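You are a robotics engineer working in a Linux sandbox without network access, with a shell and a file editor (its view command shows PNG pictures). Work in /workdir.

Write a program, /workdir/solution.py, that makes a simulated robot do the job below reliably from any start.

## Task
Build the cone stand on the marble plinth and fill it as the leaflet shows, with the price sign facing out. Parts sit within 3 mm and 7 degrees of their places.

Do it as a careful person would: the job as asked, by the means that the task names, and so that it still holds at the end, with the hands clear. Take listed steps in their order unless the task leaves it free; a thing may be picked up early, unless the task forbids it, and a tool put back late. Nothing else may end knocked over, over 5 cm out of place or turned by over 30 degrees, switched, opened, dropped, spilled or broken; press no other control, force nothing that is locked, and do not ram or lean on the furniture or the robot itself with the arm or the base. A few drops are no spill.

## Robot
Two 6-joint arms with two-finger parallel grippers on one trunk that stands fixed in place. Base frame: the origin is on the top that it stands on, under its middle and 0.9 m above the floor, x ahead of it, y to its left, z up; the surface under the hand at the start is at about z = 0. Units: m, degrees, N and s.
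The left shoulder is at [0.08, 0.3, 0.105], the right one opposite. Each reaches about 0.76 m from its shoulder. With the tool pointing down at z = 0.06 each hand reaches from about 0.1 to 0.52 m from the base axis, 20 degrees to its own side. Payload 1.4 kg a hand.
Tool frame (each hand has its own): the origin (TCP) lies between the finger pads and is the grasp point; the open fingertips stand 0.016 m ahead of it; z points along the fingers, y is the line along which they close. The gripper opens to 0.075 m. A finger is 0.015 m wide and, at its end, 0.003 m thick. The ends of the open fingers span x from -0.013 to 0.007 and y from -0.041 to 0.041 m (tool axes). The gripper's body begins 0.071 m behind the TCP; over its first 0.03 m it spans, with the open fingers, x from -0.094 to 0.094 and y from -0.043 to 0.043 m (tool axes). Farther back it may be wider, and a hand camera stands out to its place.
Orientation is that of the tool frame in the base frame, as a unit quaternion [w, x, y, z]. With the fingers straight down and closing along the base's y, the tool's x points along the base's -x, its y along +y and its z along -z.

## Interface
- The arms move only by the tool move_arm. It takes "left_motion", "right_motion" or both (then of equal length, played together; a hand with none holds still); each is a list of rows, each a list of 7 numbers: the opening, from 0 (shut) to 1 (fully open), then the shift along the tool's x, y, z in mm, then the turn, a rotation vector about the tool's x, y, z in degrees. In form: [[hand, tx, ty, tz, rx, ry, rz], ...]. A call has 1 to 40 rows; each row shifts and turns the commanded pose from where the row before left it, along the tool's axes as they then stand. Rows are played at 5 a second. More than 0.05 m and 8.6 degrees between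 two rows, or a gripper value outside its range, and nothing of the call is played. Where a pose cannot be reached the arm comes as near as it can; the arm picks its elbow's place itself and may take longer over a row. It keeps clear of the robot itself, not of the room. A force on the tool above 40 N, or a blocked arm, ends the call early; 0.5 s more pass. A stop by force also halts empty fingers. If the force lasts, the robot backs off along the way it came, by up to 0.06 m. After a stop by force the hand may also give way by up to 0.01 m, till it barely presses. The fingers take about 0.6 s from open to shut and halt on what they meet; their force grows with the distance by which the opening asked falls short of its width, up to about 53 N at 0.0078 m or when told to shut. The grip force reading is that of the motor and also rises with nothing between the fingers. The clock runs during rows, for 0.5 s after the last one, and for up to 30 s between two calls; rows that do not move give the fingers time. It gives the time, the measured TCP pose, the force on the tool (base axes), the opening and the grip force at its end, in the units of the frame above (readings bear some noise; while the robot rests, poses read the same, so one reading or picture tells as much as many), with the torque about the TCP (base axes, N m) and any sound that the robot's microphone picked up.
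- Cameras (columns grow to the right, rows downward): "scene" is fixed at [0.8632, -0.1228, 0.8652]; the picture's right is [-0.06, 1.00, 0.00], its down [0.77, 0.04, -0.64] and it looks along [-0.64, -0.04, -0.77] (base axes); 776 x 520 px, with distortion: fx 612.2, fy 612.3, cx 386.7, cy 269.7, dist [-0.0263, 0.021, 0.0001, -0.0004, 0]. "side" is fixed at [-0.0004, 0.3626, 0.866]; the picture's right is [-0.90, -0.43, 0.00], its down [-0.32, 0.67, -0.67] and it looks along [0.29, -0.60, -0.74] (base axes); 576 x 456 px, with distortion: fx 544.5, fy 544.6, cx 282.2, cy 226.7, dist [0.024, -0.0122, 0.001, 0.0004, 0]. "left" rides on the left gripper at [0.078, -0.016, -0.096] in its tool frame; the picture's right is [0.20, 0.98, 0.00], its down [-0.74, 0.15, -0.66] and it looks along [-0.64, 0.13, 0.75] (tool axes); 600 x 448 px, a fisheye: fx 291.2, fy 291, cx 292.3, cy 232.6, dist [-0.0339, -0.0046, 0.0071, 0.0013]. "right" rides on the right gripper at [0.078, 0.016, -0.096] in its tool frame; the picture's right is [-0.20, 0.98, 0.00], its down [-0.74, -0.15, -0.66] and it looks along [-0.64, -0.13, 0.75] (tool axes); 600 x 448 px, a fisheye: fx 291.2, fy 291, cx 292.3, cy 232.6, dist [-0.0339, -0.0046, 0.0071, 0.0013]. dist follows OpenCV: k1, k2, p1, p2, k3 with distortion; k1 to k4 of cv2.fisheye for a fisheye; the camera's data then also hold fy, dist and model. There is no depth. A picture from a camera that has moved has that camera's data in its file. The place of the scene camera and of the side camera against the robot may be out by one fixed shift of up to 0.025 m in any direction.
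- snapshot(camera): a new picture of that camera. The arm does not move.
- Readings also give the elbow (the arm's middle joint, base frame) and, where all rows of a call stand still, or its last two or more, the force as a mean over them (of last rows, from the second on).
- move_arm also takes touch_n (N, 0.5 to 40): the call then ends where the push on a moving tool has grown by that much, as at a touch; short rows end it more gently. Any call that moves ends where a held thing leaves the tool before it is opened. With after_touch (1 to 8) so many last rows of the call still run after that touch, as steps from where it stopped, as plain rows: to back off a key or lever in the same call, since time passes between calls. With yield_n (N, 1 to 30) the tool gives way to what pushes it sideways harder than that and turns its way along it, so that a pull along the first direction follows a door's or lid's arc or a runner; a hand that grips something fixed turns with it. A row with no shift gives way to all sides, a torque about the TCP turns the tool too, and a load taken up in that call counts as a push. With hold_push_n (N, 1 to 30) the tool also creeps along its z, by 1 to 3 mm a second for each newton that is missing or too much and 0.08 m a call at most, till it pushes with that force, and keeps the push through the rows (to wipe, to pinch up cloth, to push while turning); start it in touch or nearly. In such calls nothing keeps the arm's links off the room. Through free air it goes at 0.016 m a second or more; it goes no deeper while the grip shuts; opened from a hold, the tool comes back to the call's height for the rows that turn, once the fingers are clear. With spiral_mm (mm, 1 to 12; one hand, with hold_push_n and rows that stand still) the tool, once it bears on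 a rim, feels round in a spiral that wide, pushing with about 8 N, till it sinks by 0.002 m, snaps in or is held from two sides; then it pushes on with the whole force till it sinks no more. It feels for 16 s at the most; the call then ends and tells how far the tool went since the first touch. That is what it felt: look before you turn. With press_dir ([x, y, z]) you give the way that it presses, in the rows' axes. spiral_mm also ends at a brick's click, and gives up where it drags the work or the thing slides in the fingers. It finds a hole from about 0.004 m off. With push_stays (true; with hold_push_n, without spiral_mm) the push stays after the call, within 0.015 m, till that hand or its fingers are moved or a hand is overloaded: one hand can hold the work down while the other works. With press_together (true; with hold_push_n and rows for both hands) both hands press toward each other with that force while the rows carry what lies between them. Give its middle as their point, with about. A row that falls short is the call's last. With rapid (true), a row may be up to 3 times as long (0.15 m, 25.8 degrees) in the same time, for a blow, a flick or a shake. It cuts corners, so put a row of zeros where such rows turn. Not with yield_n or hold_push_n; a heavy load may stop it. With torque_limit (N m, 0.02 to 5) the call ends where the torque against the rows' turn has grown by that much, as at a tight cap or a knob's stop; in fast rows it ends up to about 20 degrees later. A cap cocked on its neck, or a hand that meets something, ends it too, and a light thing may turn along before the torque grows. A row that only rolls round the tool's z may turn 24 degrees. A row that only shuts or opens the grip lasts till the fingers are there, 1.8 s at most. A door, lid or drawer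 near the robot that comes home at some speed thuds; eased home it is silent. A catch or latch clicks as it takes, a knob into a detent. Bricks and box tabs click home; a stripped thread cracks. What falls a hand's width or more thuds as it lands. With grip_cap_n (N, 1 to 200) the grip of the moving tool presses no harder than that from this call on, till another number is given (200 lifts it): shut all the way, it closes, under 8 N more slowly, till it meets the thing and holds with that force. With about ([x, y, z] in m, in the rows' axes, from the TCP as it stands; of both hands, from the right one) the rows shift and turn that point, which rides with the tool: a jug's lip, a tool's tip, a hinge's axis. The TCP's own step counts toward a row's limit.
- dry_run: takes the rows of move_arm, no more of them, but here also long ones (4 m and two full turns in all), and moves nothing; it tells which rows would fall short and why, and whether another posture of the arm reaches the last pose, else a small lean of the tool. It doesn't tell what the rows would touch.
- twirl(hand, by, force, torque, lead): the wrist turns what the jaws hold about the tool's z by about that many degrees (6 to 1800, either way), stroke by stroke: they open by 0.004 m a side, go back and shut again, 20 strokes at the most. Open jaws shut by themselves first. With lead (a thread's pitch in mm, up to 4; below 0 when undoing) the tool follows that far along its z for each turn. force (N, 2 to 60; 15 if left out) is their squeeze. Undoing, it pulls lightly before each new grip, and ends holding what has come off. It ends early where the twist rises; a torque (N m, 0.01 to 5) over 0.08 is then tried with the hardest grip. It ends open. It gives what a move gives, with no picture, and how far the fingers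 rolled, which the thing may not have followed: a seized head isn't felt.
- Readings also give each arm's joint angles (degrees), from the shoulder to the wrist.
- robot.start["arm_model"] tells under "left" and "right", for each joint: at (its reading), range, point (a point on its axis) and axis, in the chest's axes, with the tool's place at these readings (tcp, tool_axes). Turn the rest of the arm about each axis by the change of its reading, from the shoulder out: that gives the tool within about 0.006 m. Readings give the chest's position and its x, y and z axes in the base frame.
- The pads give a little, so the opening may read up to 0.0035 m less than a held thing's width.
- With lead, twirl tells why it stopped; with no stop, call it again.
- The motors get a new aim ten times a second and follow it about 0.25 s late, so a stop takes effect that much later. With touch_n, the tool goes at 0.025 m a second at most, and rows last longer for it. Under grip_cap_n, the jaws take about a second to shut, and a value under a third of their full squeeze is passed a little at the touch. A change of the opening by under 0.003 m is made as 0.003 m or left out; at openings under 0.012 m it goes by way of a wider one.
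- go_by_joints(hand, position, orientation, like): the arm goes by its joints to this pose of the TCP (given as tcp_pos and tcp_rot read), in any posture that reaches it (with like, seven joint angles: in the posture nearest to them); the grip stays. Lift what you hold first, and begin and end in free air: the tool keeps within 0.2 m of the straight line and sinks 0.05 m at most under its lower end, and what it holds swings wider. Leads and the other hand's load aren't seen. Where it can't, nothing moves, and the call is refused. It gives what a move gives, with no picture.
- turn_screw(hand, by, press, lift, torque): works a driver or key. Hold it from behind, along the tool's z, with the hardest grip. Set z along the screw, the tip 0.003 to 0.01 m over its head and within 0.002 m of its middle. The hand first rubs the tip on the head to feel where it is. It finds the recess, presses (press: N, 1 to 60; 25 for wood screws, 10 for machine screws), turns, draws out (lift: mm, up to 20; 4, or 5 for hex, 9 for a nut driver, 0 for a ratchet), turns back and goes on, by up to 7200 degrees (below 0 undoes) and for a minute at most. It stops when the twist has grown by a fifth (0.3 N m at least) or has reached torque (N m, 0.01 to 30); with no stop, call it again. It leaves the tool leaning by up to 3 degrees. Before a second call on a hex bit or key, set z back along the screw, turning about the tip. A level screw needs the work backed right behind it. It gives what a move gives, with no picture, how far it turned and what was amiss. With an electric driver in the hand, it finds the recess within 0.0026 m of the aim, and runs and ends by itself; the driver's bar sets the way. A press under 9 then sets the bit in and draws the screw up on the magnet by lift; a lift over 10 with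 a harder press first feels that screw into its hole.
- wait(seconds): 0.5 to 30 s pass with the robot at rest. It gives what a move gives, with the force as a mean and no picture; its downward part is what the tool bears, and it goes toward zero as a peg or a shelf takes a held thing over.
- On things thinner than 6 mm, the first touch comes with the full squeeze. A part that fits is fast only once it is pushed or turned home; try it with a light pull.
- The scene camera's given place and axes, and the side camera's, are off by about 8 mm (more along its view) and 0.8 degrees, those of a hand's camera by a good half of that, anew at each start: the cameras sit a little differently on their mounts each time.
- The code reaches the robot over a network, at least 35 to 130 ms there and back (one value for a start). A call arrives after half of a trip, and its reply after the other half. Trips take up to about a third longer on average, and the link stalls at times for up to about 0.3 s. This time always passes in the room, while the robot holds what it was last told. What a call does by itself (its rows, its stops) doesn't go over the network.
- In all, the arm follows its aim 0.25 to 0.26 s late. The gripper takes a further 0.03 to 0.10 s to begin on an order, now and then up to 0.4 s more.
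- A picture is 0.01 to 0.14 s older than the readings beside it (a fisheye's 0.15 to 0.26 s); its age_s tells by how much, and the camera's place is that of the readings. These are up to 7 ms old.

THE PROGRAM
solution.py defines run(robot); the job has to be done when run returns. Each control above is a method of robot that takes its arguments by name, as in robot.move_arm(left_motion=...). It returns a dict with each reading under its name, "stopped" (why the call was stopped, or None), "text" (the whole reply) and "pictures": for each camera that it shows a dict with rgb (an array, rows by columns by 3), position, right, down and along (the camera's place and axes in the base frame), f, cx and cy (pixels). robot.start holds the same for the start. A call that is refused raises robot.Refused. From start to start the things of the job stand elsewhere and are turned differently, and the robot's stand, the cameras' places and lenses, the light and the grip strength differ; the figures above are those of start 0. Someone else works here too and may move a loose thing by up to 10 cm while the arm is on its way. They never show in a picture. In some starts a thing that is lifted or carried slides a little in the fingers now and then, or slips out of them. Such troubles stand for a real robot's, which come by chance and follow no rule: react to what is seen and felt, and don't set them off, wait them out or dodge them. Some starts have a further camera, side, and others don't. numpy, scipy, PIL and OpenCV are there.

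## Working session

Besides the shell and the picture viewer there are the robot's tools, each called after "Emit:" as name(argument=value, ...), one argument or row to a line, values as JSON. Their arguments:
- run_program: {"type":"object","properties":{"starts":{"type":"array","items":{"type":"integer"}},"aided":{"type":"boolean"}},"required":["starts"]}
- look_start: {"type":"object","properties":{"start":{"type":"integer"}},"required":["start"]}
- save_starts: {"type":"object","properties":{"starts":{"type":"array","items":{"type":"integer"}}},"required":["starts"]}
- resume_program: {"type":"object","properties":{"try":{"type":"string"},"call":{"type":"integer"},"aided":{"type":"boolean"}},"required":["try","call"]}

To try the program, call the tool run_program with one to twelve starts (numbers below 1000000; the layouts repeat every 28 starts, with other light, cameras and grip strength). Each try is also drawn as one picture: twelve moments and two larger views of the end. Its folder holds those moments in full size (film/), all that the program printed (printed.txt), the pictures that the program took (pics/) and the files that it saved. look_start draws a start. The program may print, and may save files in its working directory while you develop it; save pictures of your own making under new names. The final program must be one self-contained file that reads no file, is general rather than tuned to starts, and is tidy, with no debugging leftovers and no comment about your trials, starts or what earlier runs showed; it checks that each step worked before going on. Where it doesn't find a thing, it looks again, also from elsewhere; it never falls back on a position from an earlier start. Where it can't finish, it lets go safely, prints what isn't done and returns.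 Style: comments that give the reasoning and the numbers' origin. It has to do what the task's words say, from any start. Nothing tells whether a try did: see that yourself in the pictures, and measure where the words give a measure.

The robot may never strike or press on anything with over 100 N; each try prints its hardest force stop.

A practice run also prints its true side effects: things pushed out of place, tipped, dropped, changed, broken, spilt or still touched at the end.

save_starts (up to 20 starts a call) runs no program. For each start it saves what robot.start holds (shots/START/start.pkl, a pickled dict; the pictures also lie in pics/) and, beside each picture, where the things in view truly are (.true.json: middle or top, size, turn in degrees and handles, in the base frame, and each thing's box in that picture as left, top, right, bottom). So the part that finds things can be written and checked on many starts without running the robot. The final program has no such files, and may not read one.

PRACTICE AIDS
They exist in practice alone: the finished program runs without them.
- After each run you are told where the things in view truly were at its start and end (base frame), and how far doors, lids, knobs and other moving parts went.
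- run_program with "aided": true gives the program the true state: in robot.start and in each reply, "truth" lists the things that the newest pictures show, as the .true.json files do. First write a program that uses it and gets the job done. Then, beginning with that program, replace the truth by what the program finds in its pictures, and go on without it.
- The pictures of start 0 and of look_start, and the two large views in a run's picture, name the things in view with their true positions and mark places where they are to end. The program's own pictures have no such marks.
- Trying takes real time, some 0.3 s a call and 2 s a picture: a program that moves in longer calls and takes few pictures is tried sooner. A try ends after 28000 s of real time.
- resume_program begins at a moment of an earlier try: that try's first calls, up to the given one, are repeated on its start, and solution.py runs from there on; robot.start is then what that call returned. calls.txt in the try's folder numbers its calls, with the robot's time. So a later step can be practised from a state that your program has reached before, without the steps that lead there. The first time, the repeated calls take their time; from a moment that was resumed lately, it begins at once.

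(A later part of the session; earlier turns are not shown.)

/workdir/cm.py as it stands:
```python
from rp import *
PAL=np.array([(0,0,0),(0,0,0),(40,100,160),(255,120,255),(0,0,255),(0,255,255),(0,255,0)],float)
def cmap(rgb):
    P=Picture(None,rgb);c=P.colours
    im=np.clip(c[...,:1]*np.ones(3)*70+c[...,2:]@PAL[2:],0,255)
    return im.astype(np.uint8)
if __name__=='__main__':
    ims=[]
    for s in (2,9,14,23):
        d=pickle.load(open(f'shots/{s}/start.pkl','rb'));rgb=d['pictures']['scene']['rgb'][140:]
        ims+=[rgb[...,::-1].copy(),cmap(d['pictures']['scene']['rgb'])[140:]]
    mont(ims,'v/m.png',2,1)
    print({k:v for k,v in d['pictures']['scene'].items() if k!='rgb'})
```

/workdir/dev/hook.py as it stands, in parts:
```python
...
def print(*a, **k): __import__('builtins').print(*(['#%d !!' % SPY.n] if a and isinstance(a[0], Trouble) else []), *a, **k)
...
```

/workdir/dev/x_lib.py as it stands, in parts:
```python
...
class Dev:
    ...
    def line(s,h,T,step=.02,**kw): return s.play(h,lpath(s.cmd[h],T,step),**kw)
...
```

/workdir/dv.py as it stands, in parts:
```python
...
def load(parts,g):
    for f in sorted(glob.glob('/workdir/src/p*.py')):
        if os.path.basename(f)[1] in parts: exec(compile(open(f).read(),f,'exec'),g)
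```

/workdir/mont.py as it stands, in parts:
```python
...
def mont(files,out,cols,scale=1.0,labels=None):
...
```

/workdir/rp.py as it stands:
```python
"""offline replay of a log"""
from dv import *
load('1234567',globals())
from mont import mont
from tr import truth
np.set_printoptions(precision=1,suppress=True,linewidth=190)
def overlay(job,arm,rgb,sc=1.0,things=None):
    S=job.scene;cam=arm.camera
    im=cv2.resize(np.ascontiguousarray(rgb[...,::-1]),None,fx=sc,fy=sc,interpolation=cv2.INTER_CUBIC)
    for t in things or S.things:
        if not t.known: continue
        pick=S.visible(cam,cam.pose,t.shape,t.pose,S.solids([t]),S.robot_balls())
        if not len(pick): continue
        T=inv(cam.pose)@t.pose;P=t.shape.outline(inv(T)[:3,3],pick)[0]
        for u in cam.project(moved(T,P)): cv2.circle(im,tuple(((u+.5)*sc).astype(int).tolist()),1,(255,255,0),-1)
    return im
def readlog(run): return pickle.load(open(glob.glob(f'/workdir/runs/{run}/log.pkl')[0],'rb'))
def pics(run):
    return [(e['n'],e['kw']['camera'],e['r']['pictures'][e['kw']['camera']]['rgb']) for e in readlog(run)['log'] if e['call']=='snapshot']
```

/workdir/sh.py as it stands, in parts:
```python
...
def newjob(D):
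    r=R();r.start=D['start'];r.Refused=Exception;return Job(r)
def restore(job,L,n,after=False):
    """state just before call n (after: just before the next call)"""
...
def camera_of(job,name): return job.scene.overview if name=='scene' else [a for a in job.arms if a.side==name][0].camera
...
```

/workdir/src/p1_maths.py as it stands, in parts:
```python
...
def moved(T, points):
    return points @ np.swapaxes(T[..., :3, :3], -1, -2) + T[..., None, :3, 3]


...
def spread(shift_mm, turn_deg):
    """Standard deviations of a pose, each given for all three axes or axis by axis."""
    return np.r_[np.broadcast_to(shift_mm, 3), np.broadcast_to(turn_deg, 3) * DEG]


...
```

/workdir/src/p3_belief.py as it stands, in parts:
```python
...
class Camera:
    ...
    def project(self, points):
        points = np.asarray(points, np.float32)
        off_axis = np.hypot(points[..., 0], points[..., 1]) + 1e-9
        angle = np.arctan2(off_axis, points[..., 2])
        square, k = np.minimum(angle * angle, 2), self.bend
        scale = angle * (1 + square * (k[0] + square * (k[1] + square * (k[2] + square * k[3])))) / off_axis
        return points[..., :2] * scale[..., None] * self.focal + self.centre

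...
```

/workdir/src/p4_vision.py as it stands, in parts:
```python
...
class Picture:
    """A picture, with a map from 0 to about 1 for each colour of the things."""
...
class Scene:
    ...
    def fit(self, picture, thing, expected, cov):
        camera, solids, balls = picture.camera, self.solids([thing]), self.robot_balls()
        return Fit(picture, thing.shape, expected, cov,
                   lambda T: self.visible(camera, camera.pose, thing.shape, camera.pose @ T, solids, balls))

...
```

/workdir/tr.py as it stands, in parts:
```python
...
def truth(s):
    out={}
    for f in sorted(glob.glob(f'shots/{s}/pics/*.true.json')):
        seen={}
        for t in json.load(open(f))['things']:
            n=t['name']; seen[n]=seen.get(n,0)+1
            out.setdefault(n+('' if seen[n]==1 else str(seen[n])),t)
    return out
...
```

```bash
cd /workdir; grep -h -E '!!|TEXT' runs/011*/printed.txt runs/010*/printed.txt | grep -v 'no good grasp' | cut -c1-200 | sed 's/^ *#[0-9]* //' | sort | uniq -c | sort -rn; for r in 125 130 139; do echo == $r; awk '/plan price sign/{f=1} f' runs/011_start$r/printed.txt | cut -c1-210 | head -60; done
```

```text
     11 !! the left hand is held up: something is in its way
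      2 !! no free way for the right arm
      1 TEXT ['the right tool went since the first touch: [0.002, -0.0051, -0.0062]']
      1 TEXT ['the right tool went since the first touch: [-0.0022, -0.0026, -0.0037]']
      1 TEXT ["left hand out of reach, approached as far as the arm can: row 2 (row 2: the arm would meet the robot's body; short by 0.007 m and 0.0 degrees)"]
      1 !! the robot refused: row 14 steps farther than a row can; nothing moved
      1 !! the right hand is held up: something is in its way
      1 !! the right arm cannot reach where it should go
      1 !! the price sign is no longer where it was
      1 !! the price sign has not stayed in its place
      1 !! the left hand is held up: out of reach
== 125
#320 970s plan price sign -5.3 right direct 0s
#320 970s PICK price sign right at [ 392.2 -496.7   36.7] grasp [-6.2  0.  31.8] y [0. 1. 0.] z [ 0.5  0.  -0.9] w 6.0 tool z [ 0.  -0.5 -0.9] lift 28
#323 978s look r prsi+62/66(7)
#326 981s look r prsi+54/62(2)
#330 986s look r prsi+52/57(2)
#333 990s look r prsi+48/53(2) local [ 9.5 -0.1 30.3] | slid [-0.  0. -0.  0. -0.  0.] sd [1.  0.9 0.8 0.4 0.9 0.4]
#333 990s   held gap 4.8 grip 58
#333 990s plan price sign 0.1 right direct 0s
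#333 990s PLACE price sign goal [ 243.2 -146.5   35.3] release 7
#336 1008s look r pl+30/32(0) prsi+43/52(1) | slid [-0.2  0.3  0.4  0.2  1.5  0. ] sd [1.  0.3 0.9 0.4 1.  0.4] at [ 2.6 -0.3 29.7 -0.2 -1.7 -0.3]
#338 1009s look r pl+27/31(2) prsi+44/52(0) | slid [-0.4  0.3  0.3  0.1  1.6 -0. ] sd [0.9 0.3 0.8 0.3 0.8 0.3] at [-2.4  1.3 27.6  0.   0.1  0.1]
#341 1012s look r pl+24/26(0) prsi+47/52(1) | slid [-0.6  0.3  0.1  0.1  1.9  0. ] sd [0.9 0.3 0.7 0.3 0.6 0.2] at [ 0.   0.4 16.5  0.1 -0.2  0.1]
#344 1015s look r pl+20/26(0) prsi+48/51(1) | slid [-0.7  0.3  0.   0.1  2.5  0.1] sd [1.  0.3 0.9 0.4 1.  0.3] at [ 0.3 -0.1 11.4 -0.  -0.7  0.2]
#345 1017s WATCH
#348 1031s look l pl+94/108(1) prsi+32/34(8) | slid [-1.1 -0.1  1.9 -0.1  1.5  0.1] sd [0.4 1.3 0.4 0.5 0.6 0.5] at [-0.9  1.5 27.8 -0.2  0.4  0.1]
#350 1033s look r pl+25/31(0) prsi+43/53(1) | slid [-1.3 -0.2  2.5 -0.1  1.6  0.2] sd [0.4 0.2 0.4 0.3 0.6 0.3] at [-1.2  1.2 29.7 -0.   0.1 -0. ]
#351 1033s look l pl+99/109(0) prsi+26/31(0) | slid [-1.2 -0.2  2.4 -0.1  1.6  0.2] sd [0.3 0.2 0.3 0.3 0.5 0.3] at [-1.2  1.2 29.7 -0.   0.2 -0. ]
#354 1036s look r pl+22/26(0) prsi+44/53(1) | slid [-1.4 -0.2  2.5 -0.1  1.7  0.1] sd [0.4 0.2 0.4 0.3 0.5 0.2] at [ 0.4 -0.5 16.6  0.1 -0.3 -0.1]
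#355 1036s look l pl+97/108(0) prsi+35/39(2) | slid [-1.2 -0.2  2.5 -0.1  1.4  0.1] sd [0.2 0.2 0.3 0.3 0.5 0.3] at [ 0.4 -0.5 16.7  0.1  0.  -0.1]
#358 1039s look r pl+17/25(0) prsi+37/43(1) | slid [-2.1 -0.3  2.5 -0.2  2.7  0.3] sd [0.7 0.2 0.6 0.4 1.  0.3] at [ 0.2 -0.4  4.5 -0.4 -1.2 -0.1]
#359 1039s look l pl+89/104(1) prsi+36/41(7) | slid [-1.3 -0.3  2.2 -0.3  1.1  0.3] sd [0.3 0.2 0.4 0.4 0.6 0.3] at [ 0.3 -0.4  4.7 -0.5  0.4 -0.1]
#364 1057s look r pl+29/39(0) prsi+60/62(1)
#367 1067s look r pl+50/56(1) prsi+88/138(2)
#367 1067s sits price sign True [ 0.5 -0.2 -1.1 -0.   0.2 -0.1]
#367 1067s REVIEW
#369 1077s look r pl+73/86(7)
#372 1090s look r pl+64/71(14)
#375 1108s look r pl+70/84(4)
The stand is built and filled.
right [5.59, 0.78, -3.52, -0.12, -0.36, -0.79] [-0.55, -0.4, 0.38, 3.96, 2.47, -0.79] [0.0, 0.05, -0.0, 0.47, 0.56, 0.0] [0.0, -0.0, -0.0, -0.0, 0.0, -0.0] [2.2, -0.66, -6.24, -0.09, 0.33, 0.34]
left [-5.87, 6.13, -2.2, 0.05, -1.05, 0.04] [0.03, 0.36, -0.45, 0.74, -0.99, 2.61] [0.0, 0.05, 0.07, 0.31, 0.75, 0.0] [0.0, 0.0, 0.0, -0.0, 0.0, 0.0] [-1.94, 5.09, -2.0, 0.08, 0.07, -0.0]
   pl [ 260.5 -110.6    0.3] pabo [ 292.2 -426.6   -0.2] cobo [394.4 156.1  -0.1] le [ 528.5 -199.9    0. ] sh [266.1 -98.   82.4] fiup [162.8 -48.3  53. ] seup [ 370.4 -147.6   52.7] prsi [ 243.2 -146.8   34.4
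real 1994 s, cpu 81 s
== 130
#320 965s plan price sign -5.4 right via 0s
#320 965s PICK price sign right at [ 391.2 -522.8   36.9] grasp [-0.8  0.  17.9] y [0. 1. 0.] z [ 0.3  0.  -1. ] w 6.0 tool z [ 0.  -0.3 -1. ] lift 28
#324 980s look r prsi+55/67(1)
#326 982s look r prsi+48/56(5)
#331 987s look r prsi+65/68(4)
#334 991s look r prsi+38/44(1) local [ 4.  -0.5 19. ] | slid [ 0.  0.  0.  0. -0. -0.] sd [0.9 0.9 1.  0.4 1.1 0.5]
#334 991s   held gap 5.1 grip 55
#334 991s plan price sign -5.4 right via 0s
#334 991s PLACE price sign stopover [ 211.2 -539.3   36.9] release 0
#336 1000s look r pabo+90/94(3) prsi+43/46(3) | slid [-0.2  0.1  0.1 -0.   1.6 -1.3] sd [1.2 0.5 1.1 0.4 0.9 0.4]
#338 1001s look r pabo+93/98(6) prsi+41/44(0) | slid [-0.1  0.2  0.2 -0.1  1.6 -1.3] sd [1.2 0.5 1.1 0.3 0.8 0.3]
#341 1004s look r pabo+91/94(4) prsi+42/44(1) | slid [-0.2  0.1  0.  -0.1  1.5 -1.2] sd [1.2 0.5 1.1 0.3 0.7 0.3]
#344 1008s look r pabo+86/89(1) prsi+28/29(2) | slid [-0.3  0.1 -0.  -0.4  1.9 -0.6] sd [1.3 0.7 1.3 0.4 1.2 0.5]
#347 1012s look r prsi+49/58(1)
#349 1018s look r pl+61/61(1) prsi+105/130(4)
#349 1018s plan price sign -3.4 right direct 0s
#349 1018s PICK price sign right at [ 210.4 -539.3   36.8] grasp [ 0.   3.2 29.1] y [1. 0. 0.] z [ 0.  -0.3 -1. ] w 57.0 tool z [ 0.  -0.3 -1. ] lift 28
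#352 1026s look r prsi+57/68(1)
#355 1029s look r prsi+62/68(1)
#358 1032s look r prsi+56/68(2)
#361 1037s look r prsi+65/67(3) local [ 2.4 -0.1 28.2] | slid [0. 0. 0. 0. 0. 0.] sd [1.  0.8 0.7 0.5 0.6 0.8]
#361 1037s   held gap 56.8 grip 55
#361 1037s plan price sign 1.3 right direct 0s
#361 1037s PLACE price sign goal [135.3 -25.5  35.2] release 7
#361 !! no free way for the right arm
#361 1037s plan price sign -5.2 right direct 0s
#361 1037s PLACE price sign goal [135.3 -25.5  35.2] release 7
#361 !! no free way for the right arm
#361 1037s plan price sign -9.4 right via 1s
#361 1037s PLACE price sign stopover [ 390.7 -522.6   36.9] release 0
#364 1062s look r pabo+47/47(2) prsi+58/67(1) | slid [-0.2 -0.4  0.  -0.6  0.2 -0.3] sd [0.7 1.2 0.8 0.6 0.7 0.8]
#366 1064s look r pabo+46/47(1) prsi+60/66(1) | slid [-0.  -0.6 -0.1 -0.9  0.1 -0.5] sd [0.6 1.2 0.7 0.4 0.5 0.7]
#371 1068s look r pabo+47/47(1) prsi+59/66(0) | slid [ 0.  -0.5 -0.2 -1.   0.1 -0.5] sd [0.7 1.2 0.7 0.4 0.5 0.6]
#376 1073s look r pabo+46/47(1) prsi+60/66(0) | slid [ 0.1 -0.5 -0.2 -1.   0.  -0.5] sd [0.6 1.2 0.6 0.4 0.4 0.5]
#378 1075s look r pabo+47/47(0) prsi+60/66(0) | slid [ 0.1 -0.5 -0.3 -0.9 -0.  -0.5] sd [0.6 1.2 0.6 0.4 0.4 0.5]
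#381 1079s look r pabo+46/47(0) prsi+57/66(1) | slid [ 0.5 -0.4 -0.5 -0.9 -1.1 -0.6] sd [0.8 1.4 0.9 0.6 0.5 0.7]
#382 1081s WATCH
#386 1102s look l prsi+42/51(5) | slid [ 0.7 -0.3 -0.4 -0.7 -1.6 -0.4] sd [1.4 1.3 0.8 0.6 0.5 0.5]
#387 1102s look r pabo+43/47(0) prsi+64/67(3) | slid [ 0.5 -0.4 -0.3 -0.7 -1.1 -0.5] sd [0.7 1.2 0.6 0.4 0.4 0.4]
#388 1102s look l pabo+68/77(0) prsi+36/53(2) | slid [ 0.6 -0.4 -0.3 -0.7 -1.3 -0.4] sd [0.7 1.2 0.6 0.5 0.4 0.4]
#394 1108s look r pabo+44/47(0) prsi+46/66(1) | slid [ 0.6 -0.4 -0.4 -0.7 -1.5 -0.4] sd [0.7 1.3 0.6 0.4 0.3 0.4]
#395 1108s look l pabo+69/77(1) prsi+42/50(3) | slid [ 0.6 -0.3 -0.2 -0.6 -1.7 -0.4] sd [0.7 1.3 0.6 0.5 0.3 0.4]
#398 1112s look r pabo+43/45(1) prsi+48/50(1) | slid [-0.  -0.3  0.  -0.6 -0.5 -0.5] sd [0.9 1.5 0.9 0.8 0.5 0.6]
#399 1112s look l pabo+64/77(1) prsi+21/31(2) | slid [-0.2 -0.2  0.3 -0.3 -0.5 -0.2] sd [0.9 1.3 0.7 0.7 0.5 0.5]
#405 1137s look r prsi+64/69(1)
#407 1143s look r prsi+56/98(20)
#407 1143s plan price sign -7.4 right direct 1s
#407 1143s PICK price sign right at [ 391.  -522.9   37.3] grasp [ 6.2  0.  31.8] y [-0. -1. -0.] z [-0.5  0.  -0.9] w 5.0 tool z [ 0.1 -0.5 -0.9] lift 28
#410 1149s look r prsi+48/68(2)
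#413 1152s look r prsi+49/67(4)
#416 1155s look r prsi+53/68(2)
#419 1159s look r prsi+31/52(16) local [ 9.4 -2.7 29.3] | slid [ 0.  0.  0.  0. -0.  0.] sd [1.1 1.4 0.9 0.5 1.4 0.4]
#419 1159s   held gap 4.9 grip 55
#419 1159s plan price sign -4.6 right direct 0s
#419 1159s PLACE price sign goal [135.3 -25.5  35.2] release 7
#423 1184s look r pl+47/58(1) prsi+35/51(2) | slid [-0.6  0.2  0.1 -0.1  1.7 -0.8] sd [1.1 0.2 1.1 0.4 2.  0.4] at [-3.1  0.9 31.3 -0.1  2.3 -0.6]
#426 1187s look r pl+43/52(3) prsi+36/50(2) | slid [-0.5  0.3  0.2  0.1  2.3 -1. ] sd [1.  0.2 1.  0.3 1.8 0.3] at [ 0.6  1.7 28.5 -0.2  0.1 -0.4]
#431 1192s look r pl+41/57(2) prsi+35/50(0) | slid [-0.7  0.3  0.2  0.1  2.7 -1. ] sd [1.  0.2 1.  0.3 1.6 0.3] at [-0.1 -0.4 15.4 -0.1  0.3  0. ]
#434 1195s look r pl+37/56(0) prsi+35/50(1) | slid [-0.6  0.3  0.2 -0.2  3.1 -0.9] sd [1.1 0.3 1.2 0.4 1.9 0.4] at [-0.3 -0.3 12.6  0.1  0.8  0. ]
#435 1197s WATCH
== 139
#260 822s plan price sign 4.5 right via 0s
#260 822s PICK price sign right at [ 404.5 -519.2   36.9] grasp [-0.8  0.  17.9] y [0. 1. 0.] z [ 0.3  0.  -1. ] w 6.0 tool z [ 0.  -0.3 -1. ] lift 28
#263 833s look r prsi+59/68(1)
#265 835s look r prsi+61/68(2)
#267 838s look r prsi+61/68(1)
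#270 842s look r prsi+38/42(0) local [ 3.6 -0.  16.8] | slid [-0. -0.  0.  0. -0.  0.] sd [0.9 0.7 0.9 0.4 0.9 0.5]
#270 842s   held gap 5.3 grip 51
#270 842s plan price sign 4.5 right via 0s
#270 842s PLACE price sign stopover [ 223.7 -515.8   36.9] release 0
#273 852s look r pl+38/42(0) pabo+92/98(3) prsi+35/42(1) boca?0/40(0)>0/40(0) | slid [-0.5  0.1 -0.2  0.1  0.4 -0.5] sd [1.1 0.5 1.1 0.4 1.1 0.5]
#274 852s look r pl+38/42(0) pabo+94/98(1) prsi+33/44(0) boca?0/40(0)>0/40(0) | slid [-0.4  0.1 -0.4  0.1  0.1 -0.6] sd [1.1 0.4 1.  0.3 0.8 0.4]
#279 858s look r pl+36/41(0) pabo+91/97(2) prsi+34/44(0) boca?0/40(0)>0/40(0) | slid [-0.3  0.2 -0.5  0.1  0.2 -0.6] sd [1.1 0.4 1.  0.3 0.7 0.3]
#282 862s look r pl+34/37(0) pabo+79/82(1) prsi+24/29(6) boca?0/40(0)>0/40(0) | slid [ 1.3 -0.1 -0.1 -0.6 -1.4 -0.5] sd [1.3 0.6 1.3 0.4 1.3 0.6]
#285 867s look r pl+44/49(1) prsi+44/58(1) boca?0/40(0)>0/40(0)
#287 875s look r prsi+117/138(4) boca?13/40(26)>20/40(34)
#287 875s plan price sign 6.5 right direct 0s
#287 875s PICK price sign right at [ 224.7 -515.8   37.6] grasp [ 0.  0. 20.] y [1. 0. 0.] z [ 0.  0. -1.] w 57.0 tool z [ 0. -0. -1.] lift 28
#290 883s look r prsi+60/68(3)
#292 885s look r prsi+55/68(2)
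#296 889s look r prsi+58/68(4)
#299 894s look r prsi+46/58(1) local [-0.9  0.3 19.5] | slid [ 0.  0.  0. -0.  0.  0.] sd [0.9 0.7 0.8 0.6 0.9 0.8]
#299 894s   held gap 57.0 grip 51
#299 894s plan price sign 8.7 right direct 0s
#299 894s PLACE price sign goal [ 281.7 -131.5   35.2] release 0
#303 916s look r pl+25/30(1) prsi?0/4(-1) | slid [ 0.  0. -0. -0.  0. -0.] sd [0.6 1.2 1.2 2.2 1.3 1.2] at [-1.5 -3.6 30.5 -0.6  0.3  0.4]
#303 916s WATCH
#307 938s look l pl+78/88(2) prsi+88/122(2) | slid [-0.2  0.3  1.2  0.4 -0.4  0.7] sd [0.5 0.7 0.3 1.1 0.5 0.7] at [-1.3 -2.8 31.3 -0.1 -0.1  1.1]
#310 941s look r pl+38/39(0) prsi?0/3(-1) | slid [-0.2  0.3  1.2  0.4 -0.3  0.7] sd [0.5 0.8 0.5 1.1 0.5 0.7] at [-0.   0.9 27.9  0.3  0.  -0.1]
#311 941s look l pl+81/87(1) prsi+68/116(2)>76/119(19)>76/108(10) | slid [-1.5 -0.3  1.9  0.6  2.8 -1.8] sd [1.7 2.6 0.4 2.4 0.6 1.1] at [ 0.6  1.2 28.6 -2.9 -0.1 -2.6]
#313 943s look r pl+36/41(1) prsi?0/4(-1) | slid [-1.5 -0.4  1.9  0.6  2.7 -1.8] sd [1.7 2.7 0.5 2.5 0.6 1.1] at [-0.8  1.3 29.9 -0.4  0.5 -0.8]
#314 943s look l pl+82/90(1) prsi+72/117(1) | slid [-1.6 -0.2  1.9  0.5  2.6 -1.4] sd [1.2 1.8 0.4 1.3 0.4 0.9] at [-1.1  1.4 29.8 -0.3  0.5 -0.3]
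#317 947s look r pl+33/39(1) prsi?0/0(-1) | slid [-1.6 -0.2  1.9  0.5  2.6 -1.4] sd [1.2 1.8 0.5 1.3 0.4 0.9] at [-0.  -0.3 15.8  0.2 -0.2  0.1]
#318 947s look l pl+71/81(0) prsi+68/106(5) | slid [-0.7 -0.7  1.8  0.7  2.7 -0.9] sd [1.  1.5 0.4 1.  0.4 0.7] at [ 0.5 -1.3 15.6  0.2 -0.4  0.6]
#321 950s look r pl+34/38(2) prsi?0/0(-1) | slid [-0.7 -0.7  1.8  0.7  2.7 -0.9] sd [1.  1.5 0.5 1.  0.4 0.7] at [ 0.1 -0.4 16.3  0.1 -0.2  0.2]
#322 950s look l pl+69/81(0) prsi+72/111(1) | slid [-0.9 -0.5  1.7  0.7  2.5 -0.7] sd [0.9 1.4 0.4 0.8 0.4 0.7] at [-0.  -0.1 16.3  0.2 -0.2  0.4]
#325 955s look r pl+33/34(0) prsi?0/0(-1) | slid [-0.9 -0.5  1.7  0.7  2.5 -0.6] sd [0.9 1.6 0.9 1.8 0.7 0.9] at [ 1.2  1.4 14.  -0.9  1.   0.2]
#326 955s look l pl+66/74(0) prsi+73/110(3) | slid [-1.8 -0.5  1.3  1.   4.2 -0.5] sd [0.8 1.3 0.4 1.2 0.5 0.8] at [ 1.3  1.7 13.5 -2.6  0.8  0.3]
#329 959s look r pl+37/43(1) prsi?0/8(-1) | slid [-1.8 -0.5  1.3  0.9  4.2 -0.5] sd [0.9 1.4 0.6 1.2 0.5 0.8] at [-1.   0.4 31.6 -0.6  0.3 -0.4]
#330 959s look l pl+81/90(2) prsi+84/121(2) | slid [-2.3 -0.2  1.3  0.8  4.2 -0.5] sd [0.8 1.2 0.3 0.9 0.4 0.7] at [-1.4  0.9 31.7 -0.6  0.4 -0.4]
#333 963s look r pl+32/38(0) prsi?0/0(-1) | slid [-2.3 -0.2  1.3  0.8  4.2 -0.5] sd [0.8 1.2 0.5 0.9 0.4 0.7] at [-0.4 -0.4 16.1  0.   0.1  0. ]
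#334 963s look l pl+69/81(1) prsi+63/102(1) | slid [-2.3 -0.2  1.2  0.8  3.9 -0.3] sd [0.7 1.1 0.4 0.8 0.4 0.6] at [-0.4 -0.3 16.   0.3  0.   0.2]
#337 968s look r pl+24/27(0) prsi?0/0(-1) | slid [-2.3 -0.2  1.2  0.8  3.9 -0.3] sd [0.8 1.4 1.  1.8 0.8 0.9] at [ 0.5 -0.8  0.1  0.1 -0.   0.2]
#338 968s look l pl+56/68(1) prsi+53/83(2) | slid [-2.5 -0.3  0.8  0.5  5.1 -0.6] sd [0.8 1.2 0.4 1.3 0.5 0.7] at [ 0.5 -1.  -0.5 -1.1  0.3 -0.1]
#344 992s look r pl+36/45(1) prsi?0/7(-1)
#346 998s look r pl+56/59(2) prsi+96/118(1)
#346 998s sits price sign True [ 1.  -0.  -2.2 -0.2 -0.  -0. ]
#346 998s REVIEW
#349 1015s look r pl+86/99(1)
#353 1036s look r pl+68/79(0)
#355 1042s look r pl+105/114(1)
The stand is built and filled.
right [2.17, 1.98, -2.4, -0.13, -1.07, -0.02] [-0.01, 0.32, 0.13, 0.41, 0.12, 4.59] [0.0, 0.04, -0.01, 0.46, 0.49, 0.0] [-0.0, -0.0, -0.0, 0.0, -0.0, -0.0] [-3.24, -7.0, -6.63, -0.21, -0.23, 0.18]
left [-1.51, -3.18, -0.25, -0.16, -0.34, -0.42] [-0.29, -0.69, 0.31, -0.62, 2.38, -1.96] [0.0, 0.08, -0.04, 0.42, 0.5, 0.0] [-0.0, 0.0, -0.0, 0.0, -0.0, -0.0] [4.81, 6.04, 3.93, 0.18, 0.04, -0.07]
   pl [ 280.3 -171.6    0.2] pabo [ 306.2 -447.5   -0.1] cobo [403.8 155.1  -0.1] le [ 546.1 -226.5   -0. ] sh [ 279.5 -186.    82.2] fiup [ 164.7 -182.2   51.4] seup [ 394.7 -189.1   52.2] prsi [ 281.7 -131.5 
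real 1863 s, cpu 94 s
```

```bash
cd /workdir; cat tr.py t5.py fake.py dv.py; ls shots | tr '\n' ' '; python - <<E
import json,glob
for t in json.load(open(glob.glob('/workdir/shots/0/pics/*scene.true.json')[0])): print(t)
E
```

```text
import json,glob,sys,pickle,numpy as np
def truth(s):
    out={}
    for f in sorted(glob.glob(f'shots/{s}/pics/*.true.json')):
        seen={}
        for t in json.load(open(f))['things']:
            n=t['name']; seen[n]=seen.get(n,0)+1
            out.setdefault(n+('' if seen[n]==1 else str(seen[n])),t)
    return out
if __name__=='__main__':
  for s in range(40):
    T=truth(s); d=pickle.load(open(f'shots/{s}/start.pkl','rb'))
    f=lambda n:'%s(%4d,%4d,%2d|%4d,%2d)'%(n[:3],*(np.array(T[n]['centre'])*1000),T[n]['yaw'],T[n]['tilt']) if n in T else n[:3]+'?'
    g=lambda n:'%s(%4d,%4d|%4d)'%(n[-11:-8] if 'board' in n else n[:3],*(np.array(T[n]['centre'][:2])*1000),T[n]['yaw']) if n in T else n[:3]+'?'
    print('%2d'%s,*[g(n) for n in ['marble plinth','wooden parts board','wooden cone board','leaflet']],*[f(n) for n in ['red snack cone','yellow snack cone','green snack cone']], 'side' in d['pictures'])
from rp import *
import sys

import rp; rp.standard_grasps=lambda *a:None
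NAMES={'plinth':'marble plinth','parts board':'wooden parts board','cone board':'wooden cone board','leaflet':'leaflet','red cone':'red snack cone','yellow cone':'yellow snack cone','green cone':'green snack cone','bottle cap':'water bottle cap'}
class R: pass
def errs(job,T):
    txt=''
    for t in job.scene.things:
        if t.name in NAMES:
            tt=T.get(NAMES[t.name])
            if not t.known: txt+=' %-14s'%(t.name[:3]+' --');continue
            if not tt: txt+=' %-14s'%(t.name[:3]+' ??');continue
            d=norm(t.pose[:2,3]-np.array(tt['centre'][:2])*1000)
            if 'cone' in t.name and 'board' not in t.name:
                a=np.degrees(np.arccos(t.pose[2,2]))-tt["tilt"]
            else: a=(np.degrees(np.arctan2(t.pose[1,0],t.pose[0,0]))-tt['yaw']+180)%360-180 if 'cap' not in t.name else 0
            txt+=' %-14s'%('%s %.0f/%.0f%s'%(t.name[:3],d,a,'!!' if d>35 or abs(a)>12 else ''))
    return txt
if __name__=='__main__':
  for s in map(int,sys.argv[1:]):
    r=R();r.start=pickle.load(open(f'shots/{s}/start.pkl','rb'));job=Job(r);S=job.scene;t0=time.time()
    rgb=r.start['pictures']['scene']['rgb'];S.study(Picture(S.overview,rgb))
    print('%2d'%s,errs(job,truth(s)),'%.0fs'%(time.time()-t0),flush=True)
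    cv2.imwrite(f'v/sc{s}.png',overlay(job,type('A',(),dict(camera=S.overview)),rgb))
"""kinematic fake robot with blank pictures, to shake out bugs"""
import pickle,numpy as np,sys
import solution as S
class Fake:
    class Refused(Exception): pass
    def __init__(s,n):
        s.start=pickle.load(open(f'shots/{n}/start.pkl','rb'));s.r=dict(s.start);sc=S.Scene(s.start);s.T={a.side:a.read for a in sc.arms}
    def move_arm(s,**kw):
        for h in s.T:
            for row in kw.get(h+'_motion',[]):
                assert np.linalg.norm(row[1:4])<50 and np.linalg.norm(row[4:])<8.6,row
                s.T[h]=s.T[h]@S.motion(np.array(row[1:])*S.spread(1,1));s.r[h+'_finger_gap']=row[0]*.075;s.r['clock']+=.2
            x,y,z,w=S.Rotation.from_matrix(s.T[h][:3,:3]).as_quat();s.r[h+'_tcp_rot']=[w,x,y,z];s.r[h+'_tcp_pos']=s.T[h][:3,3]/1000
        s.r['text']='';return dict(s.r)
    def snapshot(s,camera): return dict(pictures=s.start['pictures'],text='',stopped=None)
if __name__=='__main__':
    import os;f=Fake(int(sys.argv[1]));os.chdir('/tmp');S.run(f)
"""dev helpers"""
import pickle,sys,time,glob,os
def load(parts,g):
    for f in sorted(glob.glob('/workdir/src/p*.py')):
        if os.path.basename(f)[1] in parts: exec(compile(open(f).read(),f,'exec'),g)
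0 1 10 11 12 13 14 15 16 17 18 19 2 20 21 22 23 24 25 26 27 28 29 3 30 31 32 33 34 35 36 37 38 39 4 5 6 7 8 9 time_s
things
```

```bash
cd /workdir; python tr.py | head -30 | cut -c1-200; python - <<E
from tr import truth
for k,t in truth(0).items(): print(k,{a:b for a,b in t.items() if a not in('name','box')})
E
ls start0/pics runs/011_start125/film
```

```text
 0 mar( 265,-119| -13) par( 286,-460| -92)  co( 447, 159| -92) lea? red( 357, 244,27|-139,78) yel( 322,  45,27| 119,77) gre( 478,  83,27|-173,78) True
 1 mar( 283,-149| -95) par( 277,-443| -92)  co( 386, 154| -92) lea( 520,-225| -92) red( 436,  51,27|  43,78) yel( 360, 276,27|  67,78) gre( 293,  49,27|  80,78) True
 2 mar( 270,  27|-178) par( 289,-233| -92)  co( 401, 360| -85) lea( 534, -17| -92) red( 567, 350,67|-168, 0) yel( 355, 488,27|-146,89) gre( 374, 267,27|-150,78) True
 3 mar( 274,-114|-155) par( 319,-428| -91)  co( 403, 155| -90) lea? red( 474,  98,27|  50,78) yel( 560, 205,67| -66, 0) gre( 407, 235,27| 101,78) True
 4 mar( 264,-202| -56) par( 316,-537| -83)  co( 420, 101| -89) lea( 525,-285| -83) red( 510, -17,27| 111,78) yel( 402,  60,27|  81,78) gre( 396, 231,27| -88,79) True
 5 mar( 211,-150| -94) par( 276,-456| -94)  co( 393, 140| -89) lea( 527,-248| -94) red( 279,  99,27|  88,78) yel( 353, 229,27| -95,78) gre( 471,  52,27|-166,78) True
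 6 mar( 269,-114| 169) par( 288,-475| -93)  co( 412, 142| -94) lea( 537,-263| -93) red( 354,  48,27|  64,78) yel( 468, 297,23| -23,85) gre( 421, 274,27| -33,77) True
 7 mar( 231,  47|-133) par( 275,-276| -89)  co( 411, 348| -96) lea( 506, -46| -89) red( 422, 475,27|  59,78) yel( 475, 252,27| 143,78) gre( 389, 277,27|  22,78) True
 8 mar( 253,  62|-163) par( 313,-245| -90)  co( 403, 355| -90) lea( 549, -20| -90) red( 361, 276,27| -45,78) yel( 568, 371,67|-151, 0) gre( 571, 306,23|-104,85) True
 9 mar( 270, -95| 169) par( 295,-478| -92)  co( 384, 148| -95) lea? red( 294,  69,27|-128,78) yel( 490,  32,27| 177,77) gre( 410, 255,27|  71,78) True
10 mar( 248,-112|-151) par( 298,-501| -90)  co( 403, 155| -90) lea( 536,-278| -90) red( 549, 199,67| 158, 0) yel( 357,  95,27|  97,78) gre( 423,   6,24| -44,86) True
11 mar( 216,-120|  -1) par( 297,-466| -93)  co( 396, 150| -90) lea? red( 260, 104,27|  27,78) yel( 455,  59,27| 159,78) gre( 388, 249,27|-116,78) True
12 mar( 241, -59| -21) par( 296,-375| -94)  co( 445, 244| -94) lea? red( 560, 349,27|-126,78) yel( 369, 162,27|-159,78) gre( 464, 174,27|  70,78) True
13 mar( 271,-113| -25) par( 305,-427| -90)  co( 403, 155| -90) lea( 540,-200| -90) red( 543,  82,27|  70,89) yel( 344, 285,27|  39,77) gre( 400,  95,27| 124,78) True
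14 mar( 216,-107|   2) par( 284,-466| -95)  co( 409, 137| -94) lea( 540,-264| -95) red( 508, 235,27|  91,78) yel( 286, 229,27| 145,78) gre( 362,  81,27| -26,78) True
15 mar( 170,-130| 175) par( 325,-460| -89)  co( 403, 155| -90) lea( 559,-232| -89) red( 270,  18,67| -57, 0) yel( 458,  89,27| 112,78) gre( 299,  92,27| -45,78) True
16 mar( 263,  10|   0) par( 289,-240| -94)  co( 404, 350| -89) lea( 540, -31| -94) red( 592, 249,22| -64,84) yel( 435, 278,27|  85,78) gre( 336, 256,27| 172,78) True
17 mar( 317,-141| -78) par( 278,-440| -93)  co( 403, 155| -90) lea( 526,-227| -93) red( 338,  51,27|-124,78) yel( 428, 255,27| 107,78) gre( 559, 222,67| 150, 0) True
18 mar( 183, -22| -87) par( 293,-459| -85)  co( 438, 159| -92) lea? red( 423, 286,27| -38,78) yel( 502, 269,27| 102,78) gre( 517, 112,27| -69,78) True
19 mar( 356,-200| -93) par( 318,-520| -88)  co( 403, 105| -90) lea( 546,-286| -88) red( 397, -33,24| -85,81) yel( 420,  88,27|  87,78) gre( 233, 286,17| -66,78) True
20 mar( 269,-136| 177) par( 284,-461| -94)  co( 370, 133| -81) lea( 538,-255| -94) red( 434, -16,23|  -6,85) yel( 277, -12,27|  40,78) gre( 581, 146,17| 127,78) True
21 mar( 338, 160|-104) par( 308,-143| -91)  co( 403, 455| -90) lea( 549,  77| -91) red( 549, 376,26|-127,77) yel( 304, 389,27| -71,78) gre( 546, 518,27|-140,78) True
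22 mar( 203, -48| 127) par( 328,-380| -85)  co( 441, 253| -89) lea( 545,-137| -85) red( 486, 389,26| 152,89) yel( 396, 364,27|  79,78) gre( 464, 193,27|  -6,78) True
23 mar( 219,  35|  12) par( 281,-260| -87)  co( 403, 355| -90) lea( 507, -24| -87) red( 480, 250,27|  83,78) yel( 560, 367,17|-170,78) gre( 361, 279,27| 165,78) True
24 mar( 298,-150| 123) par( 309,-447| -90)  co( 391, 153| -90) lea( 544,-220| -90) red( 348, 340,17|  56,78) yel( 307, 104,27|-121,78) gre( 555, 169,67|-164, 0) True
25 mar( 268,-144|-143) par( 314,-486| -90)  co( 403, 155| -90) lea? red( 568, 118,67| -61, 0) yel( 438, 125,27|  94,78) gre( 287,  76,27|  -6,78) True
26 mar( 215,  41|  -3) par( 267,-256| -94)  co( 414, 381| -88) lea( 518, -48| -94) red( 519, 335,27| 103,78) yel( 532, 475,27|-112,77) gre( 316, 486,27|-117,78) True
27 mar( 280,-171| 178) par( 306,-446| -91)  co( 403, 155| -90) lea( 546,-225| -91) red( 526,  85,27| -26,78) yel( 374,  92,27| 162,78) gre( 272, 145,77| 162, 0) True
28 mar( 265,-119| -13) par( 286,-460| -92)  co( 447, 159| -92) lea? red( 357, 244,27|-139,78) yel( 322,  45,27| 119,77) gre( 478,  83,27|-173,78) True
29 mar( 283,-149| -95) par( 277,-443| -92)  co( 386, 154| -92) lea( 520,-225| -92) red( 436,  51,27|  43,78) yel( 360, 276,27|  67,78) gre( 293,  49,27|  80,78) True
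marble plinth {'centre': [0.265, -0.119, 0.011], 'size': [0.27, 0.116, 0.022], 'yaw': -13.0, 'tilt': 0, 'foot_top_z': [0.0, 0.022]}
pink upright {'centre': [0.203, -0.527, 0.054], 'size': [0.056, 0.006, 0.088], 'yaw': -2.0, 'tilt': 0, 'foot_top_z': [0.011, 0.098]}
pink upright2 {'centre': [0.293, -0.531, 0.054], 'size': [0.056, 0.006, 0.088], 'yaw': -2.0, 'tilt': 0, 'foot_top_z': [0.011, 0.098]}
white holed shelf {'centre': [0.288, -0.41, 0.028], 'size': [0.26, 0.058, 0.008], 'yaw': -3.0, 'tilt': 0, 'foot_top_z': [0.024, 0.032]}
price sign {'centre': [0.383, -0.535, 0.036], 'size': [0.058, 0.006, 0.052], 'yaw': -93.0, 'tilt': 0, 'foot_top_z': [0.011, 0.062]}
red snack cone {'centre': [0.357, 0.244, 0.027], 'size': [0.056, 0.056, 0.133], 'yaw': -139.0, 'tilt': 78, 'foot_top_z': [-0.019, 0.072]}
yellow snack cone {'centre': [0.322, 0.045, 0.027], 'size': [0.056, 0.056, 0.133], 'yaw': 119.0, 'tilt': 77, 'foot_top_z': [-0.021, 0.075]}
green snack cone {'centre': [0.478, 0.083, 0.027], 'size': [0.056, 0.056, 0.133], 'yaw': -173.0, 'tilt': 78, 'foot_top_z': [-0.021, 0.075]}
water bottle cap {'centre': [0.382, 0.312, 0.007], 'size': [0.032, 0.032, 0.014], 'yaw': -90.0, 'tilt': 0, 'foot_top_z': [0.0, 0.014]}
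wooden cone board {'centre': [0.447, 0.159, 0.03], 'size': [0.26, 0.28, 0.06], 'yaw': -92.0, 'tilt': 0, 'foot_top_z': [0.0, 0.06]}
wooden parts board {'centre': [0.286, -0.46, 0.012], 'size': [0.26, 0.28, 0.024], 'yaw': -92.0, 'tilt': 0, 'foot_top_z': [0.0, 0.024]}
water bottle {'centre': [0.678, 0.204, 0.106], 'size': [0.065, 0.063, 0.212], 'yaw': -98.0, 'tilt': 0, 'foot_top_z': [0.0, 0.212]}
purple mug {'centre': [0.622, -0.598, 0.046], 'size': [0.115, 0.076, 0.091], 'yaw': -33.0, 'tilt': 0, 'foot_top_z': [0.0, 0.091], 'handles': [[0.664, -0.626, 0.052]]}
runs/011_start125/film:
00_0s.png
01_32s.png
02_92s.png
03_127s.png
04_188s.png
05_247s.png
06_358s.png
07_447s.png
08_630s.png
09_784s.png
10_1033s.png
11_1116s.png

start0/pics:
000_left.json
000_left.png
000_right.json
000_right.png
000_scene.json
000_scene.png
000_side.json
000_side.png
```

View /workdir/runs/011_start125/film.png

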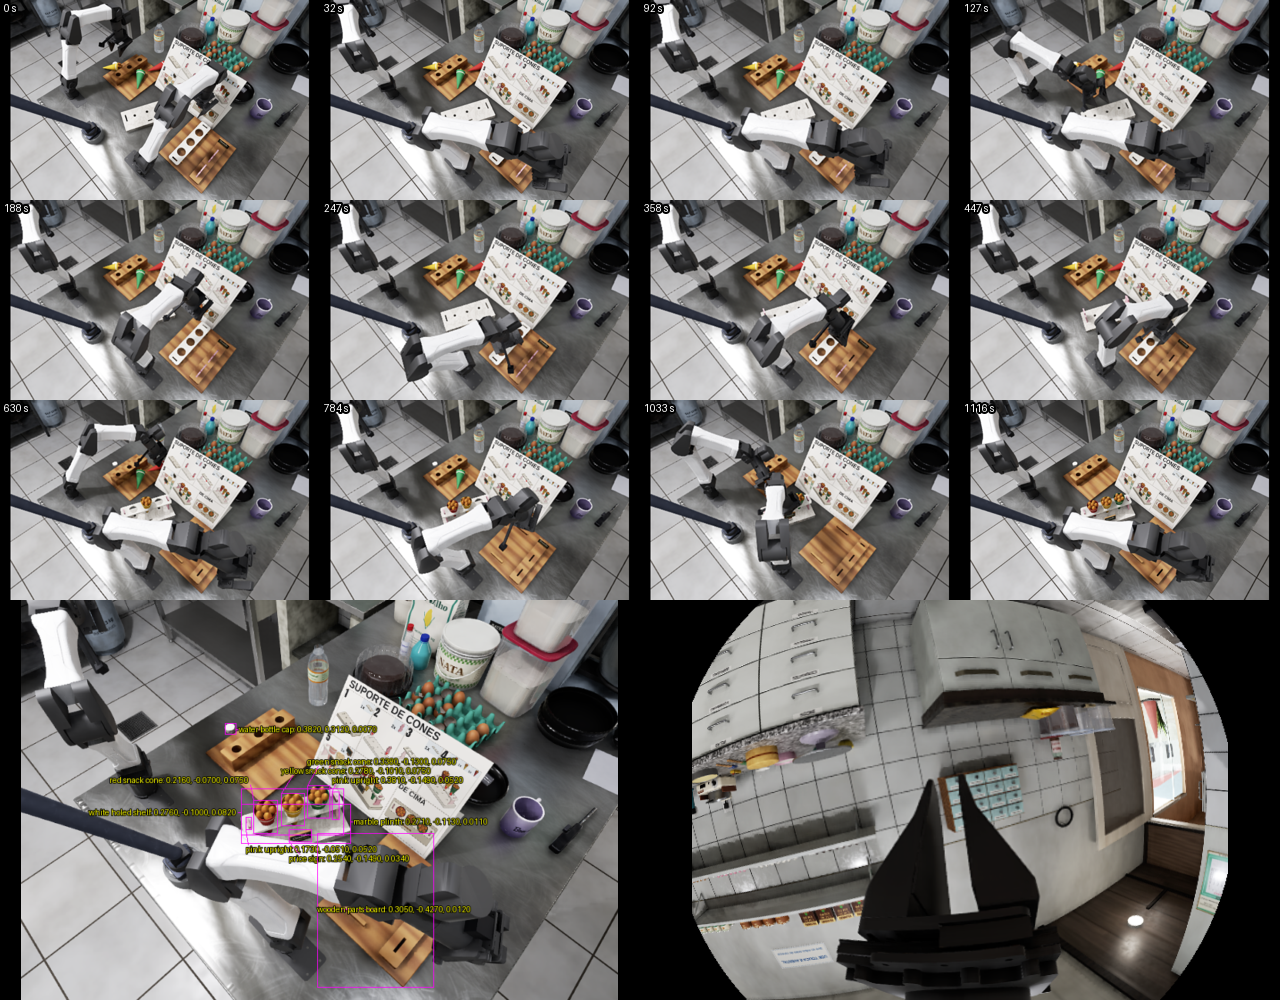

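```bash
cd /workdir; export OMP_NUM_THREADS=1 OPENBLAS_NUM_THREADS=1; cat > t15.py <<'E'
"""rectify the sign's face: t15.py run:n ..."""
from sh import *
ims=[];cache={}
for a in sys.argv[1:]:
    run,n=a.split(':');n=int(n)
    if run not in cache: cache.clear();D=readlog(run);cache[run]=(D['log'],newjob(D))
    L,job=cache[run];restore(job,L,n,True);c=L[n-1]['kw']['camera'];cam=camera_of(job,c);rgb=L[n-1]['r']['pictures'][c]['rgb']
    t=job.sign;T=inv(cam.pose)@t.pose
    f=job.scene.fit(Picture(cam,rgb),t,T,np.diag(spread(1,1)**2));T=f.pose
    xs,zs=np.meshgrid(np.arange(-35,35,.125),np.arange(32,-32,-.125))
    px=cam.project(moved(T,np.c_[xs.ravel(),np.full(xs.size,-3),zs.ravel()])).reshape(*xs.shape,2).astype(np.float32)
    im=cv2.remap((255*(rgb[...,::-1]/255.)**.6).astype(np.uint8),px,None,cv2.INTER_CUBIC)
    for x in (-29,-27,-12,12,27,29):
        for z in range(-30,31,4): cv2.line(im,(int((x+35)*8),int((32-z)*8)),(int((x+35)*8),int((32-z)*8)+5),(255,255,0))
    for z in (26,24,-11,-13,-26):
        for x in range(-34,35,4): cv2.line(im,(int((x+35)*8),int((32-z)*8)),(int((x+35)*8)+5,int((32-z)*8)),(255,255,0))
    cv2.putText(im,a+' %d/%d'%(f.matched,f.expected),(5,20),0,.6,(0,255,255),2);ims.append(im)
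mont(ims,'v/m.png',3)
E
python t15.py 011_start114:374 011_start114:339 011_start114:363 011_start120:408 011_start120:596 011_start120:411
```

```text
(no output)
```

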